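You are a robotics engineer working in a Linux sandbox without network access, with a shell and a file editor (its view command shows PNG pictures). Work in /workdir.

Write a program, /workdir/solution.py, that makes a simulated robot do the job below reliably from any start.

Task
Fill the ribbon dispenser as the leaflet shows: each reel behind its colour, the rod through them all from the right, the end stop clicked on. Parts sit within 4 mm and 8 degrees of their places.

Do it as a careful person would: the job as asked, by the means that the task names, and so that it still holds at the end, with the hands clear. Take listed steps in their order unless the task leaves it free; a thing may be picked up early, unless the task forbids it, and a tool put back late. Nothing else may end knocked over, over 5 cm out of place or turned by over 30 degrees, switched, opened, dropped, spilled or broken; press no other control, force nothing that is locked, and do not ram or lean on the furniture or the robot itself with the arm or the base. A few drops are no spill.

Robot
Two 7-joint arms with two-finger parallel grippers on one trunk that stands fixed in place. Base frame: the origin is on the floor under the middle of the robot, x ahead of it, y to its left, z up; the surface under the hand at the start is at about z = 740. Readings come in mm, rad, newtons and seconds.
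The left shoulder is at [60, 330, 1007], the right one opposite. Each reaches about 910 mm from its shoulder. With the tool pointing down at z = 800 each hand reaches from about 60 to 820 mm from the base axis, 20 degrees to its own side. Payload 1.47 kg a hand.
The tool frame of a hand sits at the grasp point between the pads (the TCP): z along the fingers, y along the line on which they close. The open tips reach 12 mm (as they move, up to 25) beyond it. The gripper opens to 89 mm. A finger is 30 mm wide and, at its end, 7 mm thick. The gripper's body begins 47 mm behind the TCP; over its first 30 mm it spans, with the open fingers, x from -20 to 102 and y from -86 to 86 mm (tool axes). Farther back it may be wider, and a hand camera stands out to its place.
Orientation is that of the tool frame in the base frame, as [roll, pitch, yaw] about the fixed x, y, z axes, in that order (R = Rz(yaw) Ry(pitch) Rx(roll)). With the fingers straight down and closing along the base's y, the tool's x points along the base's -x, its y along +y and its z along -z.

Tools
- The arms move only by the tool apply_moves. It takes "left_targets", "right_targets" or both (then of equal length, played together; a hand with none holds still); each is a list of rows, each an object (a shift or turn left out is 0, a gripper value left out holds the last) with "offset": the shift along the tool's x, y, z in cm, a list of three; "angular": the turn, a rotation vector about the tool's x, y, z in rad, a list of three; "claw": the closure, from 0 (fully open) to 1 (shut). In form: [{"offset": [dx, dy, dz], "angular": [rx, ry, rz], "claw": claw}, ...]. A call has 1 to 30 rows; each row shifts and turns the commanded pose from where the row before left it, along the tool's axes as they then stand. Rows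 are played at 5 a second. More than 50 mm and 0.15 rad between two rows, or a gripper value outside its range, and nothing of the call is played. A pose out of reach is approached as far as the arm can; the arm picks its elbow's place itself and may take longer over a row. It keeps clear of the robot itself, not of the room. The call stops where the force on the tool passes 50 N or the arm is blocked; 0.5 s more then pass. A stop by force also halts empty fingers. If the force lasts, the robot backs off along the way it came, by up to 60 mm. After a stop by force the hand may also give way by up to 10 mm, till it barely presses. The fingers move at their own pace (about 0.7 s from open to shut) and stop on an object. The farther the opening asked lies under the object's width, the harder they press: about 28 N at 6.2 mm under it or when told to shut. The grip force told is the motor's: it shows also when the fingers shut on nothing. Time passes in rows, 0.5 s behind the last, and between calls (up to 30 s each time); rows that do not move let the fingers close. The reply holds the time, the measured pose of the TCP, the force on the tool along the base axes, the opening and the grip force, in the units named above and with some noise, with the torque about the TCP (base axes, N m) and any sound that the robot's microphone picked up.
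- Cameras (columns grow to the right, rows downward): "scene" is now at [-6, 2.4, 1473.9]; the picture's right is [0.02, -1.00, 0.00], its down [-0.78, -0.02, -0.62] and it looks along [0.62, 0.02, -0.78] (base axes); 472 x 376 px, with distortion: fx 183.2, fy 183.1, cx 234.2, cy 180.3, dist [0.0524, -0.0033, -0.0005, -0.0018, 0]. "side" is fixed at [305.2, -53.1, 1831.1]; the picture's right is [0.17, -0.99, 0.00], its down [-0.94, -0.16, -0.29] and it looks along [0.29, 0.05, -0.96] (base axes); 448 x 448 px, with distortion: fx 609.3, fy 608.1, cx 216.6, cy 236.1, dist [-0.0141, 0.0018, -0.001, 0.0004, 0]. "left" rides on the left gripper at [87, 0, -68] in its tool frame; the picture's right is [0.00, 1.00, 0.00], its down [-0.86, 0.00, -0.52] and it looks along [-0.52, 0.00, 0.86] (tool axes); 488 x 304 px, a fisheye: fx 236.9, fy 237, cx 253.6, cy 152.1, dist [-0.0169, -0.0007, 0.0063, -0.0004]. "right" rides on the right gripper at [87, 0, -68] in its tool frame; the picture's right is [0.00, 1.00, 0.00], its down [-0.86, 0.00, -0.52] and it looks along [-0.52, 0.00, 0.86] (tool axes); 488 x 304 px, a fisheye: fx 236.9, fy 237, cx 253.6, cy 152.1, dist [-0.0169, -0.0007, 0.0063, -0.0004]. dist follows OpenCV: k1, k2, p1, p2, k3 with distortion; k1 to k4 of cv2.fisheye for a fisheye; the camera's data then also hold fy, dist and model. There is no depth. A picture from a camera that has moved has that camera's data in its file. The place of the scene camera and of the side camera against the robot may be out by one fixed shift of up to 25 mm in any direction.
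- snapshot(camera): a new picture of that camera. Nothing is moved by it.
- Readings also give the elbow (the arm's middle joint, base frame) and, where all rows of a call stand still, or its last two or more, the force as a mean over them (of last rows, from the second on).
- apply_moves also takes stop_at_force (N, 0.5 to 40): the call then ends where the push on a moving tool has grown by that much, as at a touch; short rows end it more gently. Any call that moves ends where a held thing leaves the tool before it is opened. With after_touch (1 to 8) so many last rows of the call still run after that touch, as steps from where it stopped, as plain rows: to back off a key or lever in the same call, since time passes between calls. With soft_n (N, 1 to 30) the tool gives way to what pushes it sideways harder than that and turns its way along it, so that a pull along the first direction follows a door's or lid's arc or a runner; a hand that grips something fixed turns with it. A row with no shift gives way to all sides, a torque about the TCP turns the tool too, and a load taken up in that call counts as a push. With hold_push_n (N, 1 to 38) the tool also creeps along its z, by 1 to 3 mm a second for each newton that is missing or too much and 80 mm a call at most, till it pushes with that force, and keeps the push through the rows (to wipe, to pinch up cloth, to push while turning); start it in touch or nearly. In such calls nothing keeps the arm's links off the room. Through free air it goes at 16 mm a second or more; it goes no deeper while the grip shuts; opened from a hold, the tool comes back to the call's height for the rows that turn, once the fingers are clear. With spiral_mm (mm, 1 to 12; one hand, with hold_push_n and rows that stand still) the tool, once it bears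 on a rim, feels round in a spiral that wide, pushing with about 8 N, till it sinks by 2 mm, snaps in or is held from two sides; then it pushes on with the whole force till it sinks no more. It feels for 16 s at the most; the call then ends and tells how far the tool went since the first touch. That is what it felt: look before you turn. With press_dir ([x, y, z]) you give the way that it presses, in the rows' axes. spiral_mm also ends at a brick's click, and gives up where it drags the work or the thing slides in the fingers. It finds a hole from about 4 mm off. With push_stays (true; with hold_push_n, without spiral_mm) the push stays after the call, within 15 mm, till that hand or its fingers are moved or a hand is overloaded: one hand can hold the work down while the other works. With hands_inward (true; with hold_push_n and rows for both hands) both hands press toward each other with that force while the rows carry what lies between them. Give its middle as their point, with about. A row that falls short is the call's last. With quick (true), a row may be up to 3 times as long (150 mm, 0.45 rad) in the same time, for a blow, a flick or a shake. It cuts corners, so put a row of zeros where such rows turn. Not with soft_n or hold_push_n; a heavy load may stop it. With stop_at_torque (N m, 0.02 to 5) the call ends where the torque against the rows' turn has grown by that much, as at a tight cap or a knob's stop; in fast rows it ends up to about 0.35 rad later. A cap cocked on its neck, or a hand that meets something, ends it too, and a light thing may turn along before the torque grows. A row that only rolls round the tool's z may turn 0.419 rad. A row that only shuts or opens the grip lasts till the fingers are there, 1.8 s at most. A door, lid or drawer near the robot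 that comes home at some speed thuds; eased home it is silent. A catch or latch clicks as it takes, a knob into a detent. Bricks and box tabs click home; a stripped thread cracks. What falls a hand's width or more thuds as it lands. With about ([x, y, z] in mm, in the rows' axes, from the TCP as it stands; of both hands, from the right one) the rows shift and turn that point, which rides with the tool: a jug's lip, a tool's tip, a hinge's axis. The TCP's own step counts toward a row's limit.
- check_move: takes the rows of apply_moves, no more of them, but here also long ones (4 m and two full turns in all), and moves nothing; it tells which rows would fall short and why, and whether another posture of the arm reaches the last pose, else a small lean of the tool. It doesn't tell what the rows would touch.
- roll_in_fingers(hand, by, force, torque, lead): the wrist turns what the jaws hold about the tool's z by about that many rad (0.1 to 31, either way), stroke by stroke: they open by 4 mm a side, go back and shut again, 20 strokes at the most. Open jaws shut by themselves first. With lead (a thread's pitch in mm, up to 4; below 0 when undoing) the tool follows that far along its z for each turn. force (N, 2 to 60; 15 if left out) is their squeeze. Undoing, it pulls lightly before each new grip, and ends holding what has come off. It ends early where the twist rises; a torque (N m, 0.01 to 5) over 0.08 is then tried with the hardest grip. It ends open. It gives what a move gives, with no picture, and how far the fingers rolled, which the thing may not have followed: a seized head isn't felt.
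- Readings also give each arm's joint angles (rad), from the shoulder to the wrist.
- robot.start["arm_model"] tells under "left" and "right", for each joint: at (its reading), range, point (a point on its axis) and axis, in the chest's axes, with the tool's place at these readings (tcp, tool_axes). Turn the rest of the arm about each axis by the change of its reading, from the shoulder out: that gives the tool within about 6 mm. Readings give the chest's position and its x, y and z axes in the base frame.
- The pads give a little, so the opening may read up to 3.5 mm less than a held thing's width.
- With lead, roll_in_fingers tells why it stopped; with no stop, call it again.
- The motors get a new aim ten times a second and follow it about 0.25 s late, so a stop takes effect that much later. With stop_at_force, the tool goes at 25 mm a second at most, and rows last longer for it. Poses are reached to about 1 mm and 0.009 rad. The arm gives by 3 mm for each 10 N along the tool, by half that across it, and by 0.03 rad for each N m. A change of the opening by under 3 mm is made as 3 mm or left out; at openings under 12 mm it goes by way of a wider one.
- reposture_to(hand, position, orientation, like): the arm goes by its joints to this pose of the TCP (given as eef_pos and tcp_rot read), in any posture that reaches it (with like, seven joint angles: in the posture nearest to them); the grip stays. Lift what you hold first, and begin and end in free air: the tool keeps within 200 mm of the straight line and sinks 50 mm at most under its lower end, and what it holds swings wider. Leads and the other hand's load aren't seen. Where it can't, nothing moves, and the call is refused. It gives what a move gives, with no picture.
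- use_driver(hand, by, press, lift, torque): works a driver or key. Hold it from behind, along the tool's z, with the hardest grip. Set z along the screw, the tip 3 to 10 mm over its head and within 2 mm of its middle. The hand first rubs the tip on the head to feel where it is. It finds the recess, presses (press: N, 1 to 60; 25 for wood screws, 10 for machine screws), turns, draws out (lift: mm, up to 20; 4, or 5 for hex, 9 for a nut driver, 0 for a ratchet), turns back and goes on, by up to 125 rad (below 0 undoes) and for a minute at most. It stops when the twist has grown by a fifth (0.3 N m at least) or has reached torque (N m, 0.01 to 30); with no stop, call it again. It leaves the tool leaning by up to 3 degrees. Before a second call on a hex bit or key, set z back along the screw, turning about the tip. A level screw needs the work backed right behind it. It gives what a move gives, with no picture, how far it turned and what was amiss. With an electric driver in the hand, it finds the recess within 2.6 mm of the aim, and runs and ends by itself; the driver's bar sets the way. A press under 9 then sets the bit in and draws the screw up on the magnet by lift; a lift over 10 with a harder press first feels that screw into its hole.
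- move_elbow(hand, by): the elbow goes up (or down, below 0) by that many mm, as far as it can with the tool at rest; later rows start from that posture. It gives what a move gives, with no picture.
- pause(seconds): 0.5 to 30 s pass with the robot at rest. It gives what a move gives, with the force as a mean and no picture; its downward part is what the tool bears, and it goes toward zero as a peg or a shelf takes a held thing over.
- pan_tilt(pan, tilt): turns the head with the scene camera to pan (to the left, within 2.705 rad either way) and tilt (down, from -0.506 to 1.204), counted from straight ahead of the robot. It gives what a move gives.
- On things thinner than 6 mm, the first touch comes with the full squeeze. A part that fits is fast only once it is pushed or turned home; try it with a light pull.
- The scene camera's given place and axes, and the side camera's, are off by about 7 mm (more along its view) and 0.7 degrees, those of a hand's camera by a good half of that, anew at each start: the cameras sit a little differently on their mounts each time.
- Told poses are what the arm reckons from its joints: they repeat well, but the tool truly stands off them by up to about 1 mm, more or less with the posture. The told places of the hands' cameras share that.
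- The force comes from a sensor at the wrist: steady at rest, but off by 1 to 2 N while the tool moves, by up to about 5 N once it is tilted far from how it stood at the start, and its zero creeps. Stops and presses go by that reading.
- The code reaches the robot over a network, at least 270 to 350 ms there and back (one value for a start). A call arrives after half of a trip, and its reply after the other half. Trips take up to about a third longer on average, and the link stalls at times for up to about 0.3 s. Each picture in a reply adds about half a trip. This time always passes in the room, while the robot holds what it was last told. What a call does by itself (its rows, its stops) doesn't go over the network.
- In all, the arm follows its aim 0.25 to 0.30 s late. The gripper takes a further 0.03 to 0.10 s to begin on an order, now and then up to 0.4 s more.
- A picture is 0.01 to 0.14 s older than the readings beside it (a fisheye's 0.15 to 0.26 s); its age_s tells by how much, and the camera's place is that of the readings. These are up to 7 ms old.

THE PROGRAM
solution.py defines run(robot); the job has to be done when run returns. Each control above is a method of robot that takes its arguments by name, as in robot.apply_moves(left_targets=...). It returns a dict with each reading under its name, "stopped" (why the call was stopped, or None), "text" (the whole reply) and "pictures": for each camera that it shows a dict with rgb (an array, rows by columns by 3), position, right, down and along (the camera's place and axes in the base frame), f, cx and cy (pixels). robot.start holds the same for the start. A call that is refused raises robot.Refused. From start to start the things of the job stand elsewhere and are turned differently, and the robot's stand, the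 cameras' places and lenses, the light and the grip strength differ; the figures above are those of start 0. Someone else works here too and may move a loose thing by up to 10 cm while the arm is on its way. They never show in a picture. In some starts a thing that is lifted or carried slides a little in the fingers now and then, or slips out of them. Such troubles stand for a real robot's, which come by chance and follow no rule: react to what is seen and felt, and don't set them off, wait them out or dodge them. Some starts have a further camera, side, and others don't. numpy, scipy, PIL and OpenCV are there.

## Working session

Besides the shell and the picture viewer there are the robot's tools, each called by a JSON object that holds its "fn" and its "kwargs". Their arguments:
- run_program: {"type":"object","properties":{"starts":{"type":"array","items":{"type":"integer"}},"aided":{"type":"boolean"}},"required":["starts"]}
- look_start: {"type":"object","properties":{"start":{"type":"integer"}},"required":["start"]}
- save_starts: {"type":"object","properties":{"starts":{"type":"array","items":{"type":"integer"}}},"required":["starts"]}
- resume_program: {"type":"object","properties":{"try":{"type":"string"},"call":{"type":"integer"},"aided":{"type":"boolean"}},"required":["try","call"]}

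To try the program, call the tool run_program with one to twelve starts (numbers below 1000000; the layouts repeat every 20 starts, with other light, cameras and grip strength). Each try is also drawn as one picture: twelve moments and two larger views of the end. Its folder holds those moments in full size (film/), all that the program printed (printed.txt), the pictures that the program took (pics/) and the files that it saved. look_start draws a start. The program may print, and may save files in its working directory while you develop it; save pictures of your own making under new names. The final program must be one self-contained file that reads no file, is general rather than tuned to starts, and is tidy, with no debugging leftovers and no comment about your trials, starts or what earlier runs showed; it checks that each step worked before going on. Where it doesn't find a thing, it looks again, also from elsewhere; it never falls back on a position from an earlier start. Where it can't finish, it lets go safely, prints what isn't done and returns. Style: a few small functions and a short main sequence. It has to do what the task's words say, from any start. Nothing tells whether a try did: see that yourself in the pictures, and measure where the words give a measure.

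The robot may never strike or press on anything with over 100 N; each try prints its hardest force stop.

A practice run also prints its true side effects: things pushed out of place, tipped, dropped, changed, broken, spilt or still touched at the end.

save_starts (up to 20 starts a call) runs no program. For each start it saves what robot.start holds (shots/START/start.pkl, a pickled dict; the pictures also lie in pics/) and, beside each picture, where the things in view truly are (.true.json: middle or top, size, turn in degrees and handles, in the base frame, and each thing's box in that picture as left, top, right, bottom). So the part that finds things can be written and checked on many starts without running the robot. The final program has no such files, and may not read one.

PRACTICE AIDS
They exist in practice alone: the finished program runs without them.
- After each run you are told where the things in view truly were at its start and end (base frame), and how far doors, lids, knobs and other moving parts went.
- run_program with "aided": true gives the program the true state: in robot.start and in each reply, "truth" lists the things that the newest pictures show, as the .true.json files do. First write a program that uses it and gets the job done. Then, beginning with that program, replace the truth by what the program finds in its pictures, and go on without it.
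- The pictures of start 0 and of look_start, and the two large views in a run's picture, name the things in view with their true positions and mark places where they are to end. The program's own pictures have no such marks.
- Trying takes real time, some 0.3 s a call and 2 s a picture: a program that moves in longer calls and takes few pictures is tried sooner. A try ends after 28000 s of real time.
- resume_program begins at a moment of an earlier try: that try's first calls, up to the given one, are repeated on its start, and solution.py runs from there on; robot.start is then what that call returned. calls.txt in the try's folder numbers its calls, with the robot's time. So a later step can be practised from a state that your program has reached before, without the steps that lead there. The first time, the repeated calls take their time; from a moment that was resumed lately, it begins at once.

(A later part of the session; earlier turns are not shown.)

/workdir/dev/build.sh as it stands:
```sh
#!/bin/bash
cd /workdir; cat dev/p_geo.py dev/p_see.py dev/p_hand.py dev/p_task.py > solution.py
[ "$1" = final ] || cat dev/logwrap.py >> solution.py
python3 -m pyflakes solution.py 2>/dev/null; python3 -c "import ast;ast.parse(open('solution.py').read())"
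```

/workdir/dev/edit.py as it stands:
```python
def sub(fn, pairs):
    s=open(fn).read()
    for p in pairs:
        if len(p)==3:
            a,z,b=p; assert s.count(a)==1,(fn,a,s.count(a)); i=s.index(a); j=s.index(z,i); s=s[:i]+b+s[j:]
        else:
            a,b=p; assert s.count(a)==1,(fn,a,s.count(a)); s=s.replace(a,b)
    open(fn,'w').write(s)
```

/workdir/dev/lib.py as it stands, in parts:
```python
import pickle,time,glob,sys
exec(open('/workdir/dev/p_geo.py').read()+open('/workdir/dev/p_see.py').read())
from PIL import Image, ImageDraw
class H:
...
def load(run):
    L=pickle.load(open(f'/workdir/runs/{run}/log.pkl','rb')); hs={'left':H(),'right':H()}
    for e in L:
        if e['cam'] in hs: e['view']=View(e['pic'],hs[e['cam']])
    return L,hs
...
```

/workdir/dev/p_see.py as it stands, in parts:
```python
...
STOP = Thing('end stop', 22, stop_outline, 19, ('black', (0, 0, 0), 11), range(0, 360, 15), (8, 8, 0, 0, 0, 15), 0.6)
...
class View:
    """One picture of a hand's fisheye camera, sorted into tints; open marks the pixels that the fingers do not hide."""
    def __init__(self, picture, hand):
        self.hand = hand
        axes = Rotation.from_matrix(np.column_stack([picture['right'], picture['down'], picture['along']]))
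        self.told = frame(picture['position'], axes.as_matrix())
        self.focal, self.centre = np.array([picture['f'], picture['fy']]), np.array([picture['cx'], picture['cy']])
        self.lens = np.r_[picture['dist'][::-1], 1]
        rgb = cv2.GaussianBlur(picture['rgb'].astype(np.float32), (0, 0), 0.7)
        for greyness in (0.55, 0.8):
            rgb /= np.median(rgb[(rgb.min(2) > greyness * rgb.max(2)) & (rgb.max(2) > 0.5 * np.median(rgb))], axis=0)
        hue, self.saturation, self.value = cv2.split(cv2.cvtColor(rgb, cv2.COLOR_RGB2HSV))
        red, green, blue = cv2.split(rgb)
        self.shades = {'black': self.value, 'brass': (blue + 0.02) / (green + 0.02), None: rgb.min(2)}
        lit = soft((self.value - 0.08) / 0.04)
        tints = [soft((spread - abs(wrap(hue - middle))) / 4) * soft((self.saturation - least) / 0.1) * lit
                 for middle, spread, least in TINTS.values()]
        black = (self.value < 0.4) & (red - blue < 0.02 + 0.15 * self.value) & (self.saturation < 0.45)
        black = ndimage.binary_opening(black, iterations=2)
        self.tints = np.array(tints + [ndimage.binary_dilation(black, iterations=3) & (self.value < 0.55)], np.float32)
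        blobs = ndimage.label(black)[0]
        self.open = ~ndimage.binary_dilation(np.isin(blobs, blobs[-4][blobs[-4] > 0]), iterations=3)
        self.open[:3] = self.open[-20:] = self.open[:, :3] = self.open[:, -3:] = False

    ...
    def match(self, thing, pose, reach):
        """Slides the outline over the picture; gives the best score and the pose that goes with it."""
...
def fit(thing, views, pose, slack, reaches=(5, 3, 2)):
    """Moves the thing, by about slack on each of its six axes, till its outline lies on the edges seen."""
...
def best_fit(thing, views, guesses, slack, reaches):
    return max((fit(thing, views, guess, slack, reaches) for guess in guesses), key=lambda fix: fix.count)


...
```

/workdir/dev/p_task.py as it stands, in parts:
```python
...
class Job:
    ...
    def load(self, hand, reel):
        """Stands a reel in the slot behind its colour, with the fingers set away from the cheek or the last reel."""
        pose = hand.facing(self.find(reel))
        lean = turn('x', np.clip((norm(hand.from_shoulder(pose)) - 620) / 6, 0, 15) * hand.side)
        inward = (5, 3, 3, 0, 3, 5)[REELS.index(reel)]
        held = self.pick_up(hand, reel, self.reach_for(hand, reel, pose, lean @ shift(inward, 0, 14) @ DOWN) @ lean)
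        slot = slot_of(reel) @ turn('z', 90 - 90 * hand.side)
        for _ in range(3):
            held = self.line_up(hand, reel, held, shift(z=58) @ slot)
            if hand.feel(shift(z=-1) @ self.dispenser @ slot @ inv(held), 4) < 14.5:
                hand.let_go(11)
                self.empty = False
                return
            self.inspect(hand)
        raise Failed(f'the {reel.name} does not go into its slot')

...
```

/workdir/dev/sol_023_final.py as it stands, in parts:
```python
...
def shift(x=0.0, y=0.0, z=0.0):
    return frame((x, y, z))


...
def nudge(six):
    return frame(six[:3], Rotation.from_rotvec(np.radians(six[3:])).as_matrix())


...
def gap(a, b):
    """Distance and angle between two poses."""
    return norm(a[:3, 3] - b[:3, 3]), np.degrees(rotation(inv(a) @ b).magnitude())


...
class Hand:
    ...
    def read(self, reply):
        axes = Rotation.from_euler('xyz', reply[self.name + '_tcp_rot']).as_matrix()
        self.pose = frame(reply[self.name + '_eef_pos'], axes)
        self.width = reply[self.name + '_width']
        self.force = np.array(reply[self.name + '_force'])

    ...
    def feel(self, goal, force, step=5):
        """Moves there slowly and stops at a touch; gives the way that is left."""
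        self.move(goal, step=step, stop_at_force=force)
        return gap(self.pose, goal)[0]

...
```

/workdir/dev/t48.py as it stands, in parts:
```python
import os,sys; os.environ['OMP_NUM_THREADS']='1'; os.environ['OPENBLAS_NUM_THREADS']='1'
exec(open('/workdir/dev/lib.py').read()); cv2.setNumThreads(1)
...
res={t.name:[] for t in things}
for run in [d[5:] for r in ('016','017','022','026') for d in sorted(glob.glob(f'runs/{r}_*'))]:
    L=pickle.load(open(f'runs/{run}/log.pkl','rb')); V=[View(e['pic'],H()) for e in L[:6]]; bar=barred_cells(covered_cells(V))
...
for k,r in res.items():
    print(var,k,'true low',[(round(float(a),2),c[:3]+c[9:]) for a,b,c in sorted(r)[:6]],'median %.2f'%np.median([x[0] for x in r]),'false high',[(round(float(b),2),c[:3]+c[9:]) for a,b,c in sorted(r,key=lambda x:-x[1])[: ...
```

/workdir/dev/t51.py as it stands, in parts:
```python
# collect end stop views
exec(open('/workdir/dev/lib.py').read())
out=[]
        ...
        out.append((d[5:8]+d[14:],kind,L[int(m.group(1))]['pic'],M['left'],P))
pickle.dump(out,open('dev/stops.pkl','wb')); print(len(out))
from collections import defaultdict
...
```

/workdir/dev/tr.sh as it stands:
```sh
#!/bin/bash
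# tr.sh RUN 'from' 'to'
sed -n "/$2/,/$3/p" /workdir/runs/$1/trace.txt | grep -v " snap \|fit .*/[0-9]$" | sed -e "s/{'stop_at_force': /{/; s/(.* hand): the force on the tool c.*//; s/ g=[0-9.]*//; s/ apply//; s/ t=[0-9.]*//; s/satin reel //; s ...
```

```bash
cd /workdir; cat > dev/t52.py <<'F'
import os,sys; os.environ['OMP_NUM_THREADS']='1'; os.environ['OPENBLAS_NUM_THREADS']='1'
exec(open('/workdir/dev/lib.py').read()); cv2.setNumThreads(1)
from collections import defaultdict
out=pickle.load(open('dev/stops.pkl','rb'))
for lim in sys.argv[1:]:
    exec(open('/workdir/dev/p_see.py').read().replace("0.02 + 0.15 * self.value","0.02 + %s * self.value"%lim))
    S=defaultdict(list); rng=np.random.default_rng(0)
    for run,kind,pic,mount,P in out:
        h=H(); h.mount=mount; v=View(pic,h)
        if kind=='line_up':
            G=P@nudge(rng.normal(size=6)*[1,0.5,1,0,1,1]); f=best_fit(STOP,[v],(G,v.match(STOP,G,30)[1]),(5,2,5,0,2,2),(8,5,3,2))
        elif kind[0]=='r':
            G=P@nudge(rng.normal(size=6)*[2,2,0,0,0,3]); f=fit(STOP,[v],v.match(STOP,G,16)[1],STOP.slack)
        else: f=fit(STOP,[v],P,(2,2,0,0,0,2))
        S[kind].append((f.merit if kind[0] in 'rl' else f.count,gap(f.pose,P)[0],run))
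    for k in sorted(S):
        a=sorted(S[k]); b=sorted(S[k],key=lambda x:-x[1]); print(lim,k,len(a),'low',[(round(float(x[0]),2),x[2]) for x in (a[-3:] if k=='empty' else a[:3])],'median %.2f'%np.median([x[0] for x in a]),'moved',[(round(float(x[1]),1),x[2]) for x in b[:2]],flush=True)
F
(python3 dev/t52.py 0.15 0.33 > dev/oA.txt &) ; python3 dev/t52.py 0.25 0.4; sleep 10; cat dev/oA.txt
```

```text
0.25 empty 64 low [(0.0, '027151'), (0.0, '027154'), (0.0, '027155')] median 0.00 moved [(0.0, '01653'), (0.0, '01658')]
0.25 inspect 62 low [(47.0, '01671'), (48.0, '01671'), (50.0, '026126')] median 53.00 moved [(0.1, '01670'), (0.1, '01776')]
0.25 line_up 133 low [(0.71, '01783'), (0.75, '01653'), (0.75, '01782')] median 0.93 moved [(2.0, '01783'), (1.5, '01663')]
0.25 reach_for0 60 low [(0.75, '027135'), (0.77, '02292'), (0.79, '026132')] median 0.98 moved [(0.6, '027135'), (0.1, '026141')]
0.25 reach_for1 61 low [(0.8, '027135'), (0.88, '02290'), (0.88, '01773')] median 0.98 moved [(0.5, '027135'), (0.3, '027135')]
0.25 reach_for2 64 low [(0.59, '02294'), (0.79, '027135'), (0.8, '01781')] median 1.00 moved [(0.5, '027135'), (0.4, '027135')]
0.4 empty 64 low [(0.0, '027151'), (0.0, '027154'), (0.0, '027155')] median 0.00 moved [(0.0, '01653'), (0.0, '01658')]
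0.4 inspect 62 low [(47.0, '01671'), (48.0, '01671'), (50.0, '026126')] median 53.00 moved [(0.1, '01670'), (0.1, '01776')]
0.4 line_up 133 low [(0.73, '01783'), (0.74, '01782'), (0.79, '01653')] median 0.93 moved [(1.9, '01783'), (1.5, '01663')]
0.4 reach_for0 60 low [(0.77, '02292'), (0.79, '026132'), (0.81, '02287')] median 0.98 moved [(0.6, '027135'), (0.1, '026141')]
0.4 reach_for1 61 low [(0.88, '02290'), (0.88, '01773'), (0.89, '02294')] median 0.98 moved [(0.5, '027135'), (0.3, '027135')]
0.4 reach_for2 64 low [(0.61, '02294'), (0.8, '01781'), (0.84, '027135')] median 1.00 moved [(6.5, '02294'), (0.5, '027135')]
0.15 empty 64 low [(0.0, '027151'), (0.0, '027154'), (0.0, '027155')] median 0.00 moved [(0.0, '01653'), (0.0, '01658')]
0.15 inspect 62 low [(47.0, '01671'), (48.0, '01671'), (50.0, '026126')] median 53.00 moved [(0.1, '01670'), (0.1, '01776')]
0.15 line_up 133 low [(0.75, '01783'), (0.77, '01653'), (0.79, '01666')] median 0.93 moved [(2.7, '01783'), (1.5, '01663')]
0.15 reach_for0 60 low [(0.18, '027135'), (0.66, '02292'), (0.68, '01653')] median 0.96 moved [(6.4, '027135'), (0.1, '026121')]
0.15 reach_for1 61 low [(0.46, '027135'), (0.62, '027135'), (0.8, '02292')] median 0.98 moved [(0.4, '027135'), (0.3, '027135')]
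0.15 reach_for2 64 low [(0.59, '02294'), (0.61, '027135'), (0.68, '027135')] median 1.00 moved [(0.5, '027135'), (0.4, '027135')]
0.33 empty 64 low [(0.0, '027151'), (0.0, '027154'), (0.0, '027155')] median 0.00 moved [(0.0, '01653'), (0.0, '01658')]
0.33 inspect 62 low [(47.0, '01671'), (48.0, '01671'), (50.0, '026126')] median 53.00 moved [(0.1, '01670'), (0.1, '01776')]
0.33 line_up 133 low [(0.75, '01782'), (0.77, '01783'), (0.79, '01653')] median 0.92 moved [(2.6, '01783'), (1.5, '01663')]
0.33 reach_for0 60 low [(0.77, '02292'), (0.79, '026132'), (0.81, '02287')] median 0.98 moved [(0.6, '027135'), (0.1, '026141')]
0.33 reach_for1 61 low [(0.88, '02290'), (0.88, '01773'), (0.89, '02294')] median 0.98 moved [(0.5, '027135'), (0.3, '027135')]
0.33 reach_for2 64 low [(0.61, '02294'), (0.8, '01781'), (0.84, '027135')] median 1.00 moved [(6.5, '02294'), (0.5, '027135')]
```

```bash
cd /workdir; sed -i 's/red - blue < 0.02 + 0.15 \* self.value/red - blue < 0.02 + 0.33 * self.value/' dev/p_see.py; sed -i "s/('016','017','022','026')/('016','017','022','026','027')/" dev/t48.py
(timeout 570 python3 dev/t48.py A end,pink,yellow,dispenser > dev/oA.txt &) ; timeout 570 python3 dev/t48.py A rod,blue,purple; sleep 30; cat dev/oA.txt
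```

```text
A blue reel true low [(0.71, '02289'), (0.76, '026129'), (0.77, '027154'), (0.79, '02284'), (0.79, '026124'), (0.79, '026125')] median 0.91 false high [(0.19, '026129'), (0.19, '027136'), (0.18, '01774')]
A purple reel true low [(0.57, '02289'), (0.73, '01774'), (0.74, '027154'), (0.74, '026126'), (0.76, '02286'), (0.77, '01776')] median 0.89 false high [(0.18, '02284'), (0.17, '01774'), (0.17, '027137')]
A rod true low [(0.6, '026126'), (0.61, '027138'), (0.63, '026125'), (0.63, '02288'), (0.63, '027139'), (0.66, '027142')] median 0.72 false high [(0.36, '026131'), (0.36, '01671'), (0.36, '02294')]
A pink reel true low [(0.61, '01670'), (0.65, '026141'), (0.65, '01780'), (0.67, '02295'), (0.68, '027155'), (0.69, '01775')] median 0.80 false high [(0.19, '01669'), (0.18, '01666'), (0.17, '026133')]
A yellow reel true low [(0.48, '01783'), (0.61, '01670'), (0.62, '01666'), (0.62, '026124'), (0.69, '02289'), (0.7, '026130')] median 0.87 false high [(0.29, '01773'), (0.28, '026130'), (0.27, '01778')]
A end stop true low [(0.66, '01774'), (0.67, '02294'), (0.7, '027154'), (0.85, '027134'), (0.91, '01666'), (0.96, '01783')] median 1.00 false high [(0.63, '01668'), (0.62, '026128'), (0.62, '02288')]
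A dispenser true low [(0.83, '027138'), (0.83, '01775'), (0.85, '027155'), (0.86, '01778'), (0.86, '027135'), (0.87, '01658')] median 0.99 false high [(0.12, '027142'), (0.06, '027140'), (0.05, '027143')]
```

```bash
cd /workdir; dev/tr.sh 027_start138 ">> line_up right green" ">> thread" | grep -v "apply l\|fit dispenser\|#.* l\[" | cut -c1-110 | head -64; sed -n '1,/>> calibrate/p' runs/027_start155/trace.txt | grep "ribbon\|FAIL\|fix disp" | cut -c1-100
```

```text
>> line_up right green reel
   ~ green [592, -27, 888] 180.0
#172 r[10] p=[591.8, -26.1, 894.4] F=[0.3, 0.2, 0] w=55.2  
    fit green reel (591.7 -27.2 889.1 | 0.31 -0.20 89.15) 0.76/55
    fit green reel (591.7 -27.2 889.1 | 0.31 -0.21 89.15) 0.76/55
   ~ green [591, -27, 855] -179.0
#174 r[5] p=[590.3, -25.9, 861] F=[0.3, 0.1, 0] w=55.2  
#175 r[3] p=[588.5, -26.6, 861.4] F=[0.3, 0.3, 0] w=55.2  
    fit green reel (588.6 -27.5 855.9 | -0.10 0.40 89.61) 0.81/54
    fit green reel (588.6 -27.5 855.9 | -0.10 0.41 89.62) 0.81/54
   ~ green [589, -28, 817] -175.0
#177 r[14] p=[588.2, -26.9, 823.7] F=[0.4, 0.5, 0] w=55.2 {4} stopped in row 10 
>> inspect right
   ~ yellow [581, -21, 905] 39.0
   ~ green [581, -46, 924] 180.0
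#178 r[7] p=[580.7, -45, 930.7] F=[0.5, 0.4, -0.4] w=55.2  
>> line_up right green reel
   ~ yellow [590, -3, 861] 38.0
   ~ green [590, -29, 881] 180.0
#180 r[5] p=[589.4, -27.4, 886.9] F=[0.6, 0.3, -0.5] w=55.2  
    fit green reel (589.2 -28.1 881.6 | 0.14 -0.25 89.54) 0.74/54
    fit green reel (589.2 -28.1 881.6 | 0.14 -0.23 89.55) 0.74/54
   ~ yellow [589, -3, 836] 37.0
   ~ green [589, -28, 855] 180.0
#182 r[4] p=[588.6, -27.2, 861.6] F=[0.1, 0.4, -0.1] w=55.2  
    fit green reel (588.6 -28.1 856.2 | 0.14 -0.22 89.58) 0.73/54
    fit green reel (588.6 -28.1 856.2 | 0.14 -0.21 89.58) 0.73/54
   ~ yellow [589, -4, 798] 17.0
   ~ green [589, -29, 817] 180.0
#184 r[14] p=[588.6, -27.3, 823.4] F=[0.2, 0.3, -0.3] w=55.2 {4} stopped in row 10 
>> inspect right
   ~ yellow [581, -21, 905] 17.0
   ~ green [581, -46, 924] 180.0
#185 r[7] p=[580.5, -44.9, 930.3] F=[0.3, 0.3, -0.3] w=55.2  
>> line_up right green reel
   ~ yellow [588, -3, 862] -5.0
   ~ green [589, -28, 881] -176.0
#187 r[5] p=[588.1, -26.2, 887] F=[0.2, 0.2, -0.5] w=55.2  
    fit green reel (588.2 -27.0 881.7 | 0.03 0.32 89.98) 0.74/54
    fit green reel (588.2 -27.0 881.7 | 0.03 0.32 90.03) 0.74/54
   ~ yellow [588, -3, 836] -5.0
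   ~ green [588, -28, 856] -176.0
#189 r[4] p=[588.3, -26.6, 861.7] F=[0.3, 0.4, -0.2] w=55.2  
#190 r[3] p=[588.8, -27.1, 861.5] F=[0.1, 0.3, -0.2] w=55.2  
    fit green reel (588.8 -27.7 856.1 | 0.14 -0.16 89.47) 0.74/54
    fit green reel (588.8 -27.7 856.1 | 0.14 -0.17 89.46) 0.74/54
   ~ yellow [589, -4, 798] 6.0
   ~ green [589, -29, 817] -180.0
#192 r[14] p=[588.7, -27.3, 823.1] F=[0.2, 0.3, 0.2] w=55.2 {4} stopped in row 10 
>> inspect right
   ~ yellow [581, -21, 905] 11.0
   ~ green [581, -45, 924] 179.0
#193 r[7] p=[580.3, -44.2, 930.2] F=[0.3, 0.4, -0.5] w=55.2  
!! FAILED in load the green reel does not go into its slot
   ~ yellow [694, -203, 795] 23.0
   ~ green [700, -227, 813] -166.0
#195 r[15] p=[699.4, -226.3, 819.3] F=[0.2, 0.4, -0.2] w=55.2  
   ~ yellow [694, -202, 775] 23.0
   ~ green [701, -226, 793] -165.0
#196 r[9] p=[699.6, -225.5, 799.6] F=[0.2, 0.4, -0.3] w=55.2 {3} stopped in row 7 
   ~ green [702, -226, 775] -160.0
#197 r[1] p=[699.9, -226.4, 800] F=[0.2, 0.4, 0] w=73.5  
#198 r[12] p=[499.9, -340.1, 991.3] F=[0.3, 0.5, 0.1] w=73.5  
#199 r[1] p=[500.1, -339.9, 991.3] F=[0.4, 0.3, 0] w=88.7  
   ~ ribbon dispenser [666.0, 118.0, 780.0] 41.0
    best_fix dispenser (669.4 113.0 743.2 | 0.00 0.00 40.99)
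    best_fix dispenser (669.4 113.0 743.2 | 0.00 0.00 40.99)
   ~ ribbon dispenser [578.0, 122.0, 781.0] 30.0
   ~ ribbon dispenser [585.0, 135.0, 780.0] 26.0
    best_fix dispenser (590.6 140.4 735.6 | 0.00 0.00 25.95)
!! FAILED in carry the dispenser has been moved
    best_fix dispenser (585.0 142.8 735.8 | 0.00 0.00 26.00)
    best_fix dispenser (585.0 142.8 735.8 | 0.00 0.00 26.00)
   ~ ribbon dispenser [500.0, 32.0, 801.0] -41.0
   ~ ribbon dispenser [508.0, 37.0, 801.0] -90.0
   ~ ribbon dispenser [508.0, 36.0, 780.0] -90.0
```

```bash
cd /workdir; dev/tr.sh 027_start138 ">> reach_for right green" ">> line_up" | head -18 | cut -c1-110; cat > dev/t43.py <<'F'
import re,glob,sys,numpy as np
V=[]
for d in sorted(sum((glob.glob('runs/%s_*'%r) for r in sys.argv[1:]),[])):
    t=open(d+'/trace.txt').read().split('\n')
    caps=[]; ins=False
    for i,l in enumerate(t):
        m=re.match(r'>> line_up \w+ (\w+) reel',l)
        if m: ins=m.group(1)
        if ' snap ' in l: caps=[]
        m=re.match(r'    fit \w+ reel \(([-\d.]+) ([-\d.]+) ([-\d.]+).* (\S+)/(\d+)',l)
        if m: caps.append(np.array(m.groups(),float))
        m=re.match(r'#\d+ t=\S+ apply [lr]\[(\d+)\] p=\[(.*?)\] F=\[(.*?)\]',l)
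        if m:
            p=np.array(eval(m.group(2)))
            if ins and 'stop_at_force' in l:
                cap=max(caps,key=lambda c:c[4]); z=cap[2]+p[2]-last[2]-797
                V.append((round(z,1),p[2],round(last[2]-cap[2],1),round(cap[1]-last[1],1),ins,d[5:8]+d[14:])); ins=False
            last=p
print(len(V),'depth in hand',np.percentile([v[2] for v in V],[0,1,5,50,95,100]))
print('seated hand z',np.percentile([v[1] for v in V if v[0]<6],[0,50,100]))
print('left, hand z, depth, off-centre'); print(*[tuple(map(str,v)) for v in sorted(V) if v[0]>6],sep='\n')
F
python3 dev/t43.py 016 017 022 026 027 | tr -d "'"
```

```text
>> reach_for right green reel
#162 r[8] p=[701.1, -226.6, 897.9] F=[0.1, 0.2, 0.1] w=78.4  
    fit green reel (700.6 -225.4 773.3 | 0.00 0.00 109.63) 0.84/72
#164 r[4] p=[698.6, -226.5, 823.1] F=[0.2, 0.1, 0.4] w=78.4  
#165 r[3] p=[699.6, -225.3, 823.4] F=[0.1, 0.2, 0.1] w=78.4  
    fit green reel (700.4 -226.3 775.0 | 0.00 0.00 109.55) 0.89/73
#167 r[3] p=[699.7, -226.3, 824.7] F=[0.1, 0.1, 0.1] w=78.4  
#168 r[7] p=[699.9, -226.3, 788.5] F=[0.1, 0.2, 0.1] w=78.4 {5} 
    fit green reel (700.6 -226.6 775.5 | 0.00 0.00 109.64) 0.83/63
>> pick_up right green reel
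#170 r[1] p=[700, -226.3, 788.7] F=[0.4, 0.4, 0.2] w=55.5  
   ~ green [701, -228, 889] -160.0
#171 r[7] p=[700.4, -226.5, 895] F=[0, 0.2, -0.1] w=55.2  
>> line_up right green reel
>> reach_for right green reel
#217 r[9] p=[702.5, -224.8, 898.4] F=[0.4, 0.3, 0.1] w=78.1  
    fit green reel (702.0 -223.6 773.4 | 0.00 0.00 109.61) 0.80/69
#219 r[4] p=[700.3, -223.8, 823.8] F=[0.1, 0.3, 0.3] w=78.1  
367 depth in hand [ 2.3   5.5  12.26 13.6  14.4  14.9 ]
seated hand z [801.1 812.2 814.5]
left, hand z, depth, off-centre
(10.5, 821.7, 14.2, -1.1, green, 026141)
(11.0, 822.4, 14.4, -0.1, green, 026127)
(11.3, 822.5, 14.2, -0.2, green, 026132)
(11.5, 822.3, 13.8, -0.8, green, 01653)
(11.8, 822.4, 13.6, -1.3, green, 02290)
(11.8, 822.6, 13.8, -0.4, green, 01777)
(12.0, 822.5, 13.5, -0.4, green, 01781)
(12.1, 822.9, 13.8, 0.1, green, 026130)
(12.3, 823.1, 13.8, -0.3, green, 02287)
(12.4, 822.6, 13.2, -0.3, green, 01776)
(12.4, 822.8, 13.4, 0.4, green, 01772)
(12.4, 823.1, 13.7, -1.1, green, 01667)
(12.6, 822.7, 13.1, 0.1, green, 02286)
(12.8, 822.8, 13.0, -0.2, green, 01773)
(12.9, 822.4, 12.5, -1.1, green, 027154)
(13.0, 823.2, 13.2, -0.6, green, 026128)
(13.1, 823.4, 13.3, 0.1, green, 01779)
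(13.3, 824.1, 13.8, -1.3, green, 02289)
(14.3, 825.3, 14.0, -0.5, green, 026124)
(16.7, 826.8, 13.1, -0.2, green, 026128)
(20.7, 823.1, 5.4, -0.6, green, 027138)
(21.0, 823.4, 5.4, -0.9, green, 027138)
(21.2, 823.7, 5.5, -0.9, green, 027138)
(29.0, 839.3, 13.3, -4.3, purple, 01662)
(30.8, 841.2, 13.4, 5.1, red, 01670)
(31.5, 841.9, 13.4, -3.9, purple, 01662)
```

```bash
cd /workdir; python3 - <<'F'
import sys; sys.path.insert(0,'dev')
from edit import sub
sub('dev/p_task.py',[("            if hand.feel(shift(z=-1) @ self.dispenser @ slot @ inv(held), 4) < 14.5:\n",
"            # Fingers that stop on a neighbour must open there: shut, they would lift it out.\n            if hand.feel(shift(z=-1) @ self.dispenser @ slot @ inv(held), 4) < 25:\n")])
F
dev/build.sh
```

```text
(no output)
```

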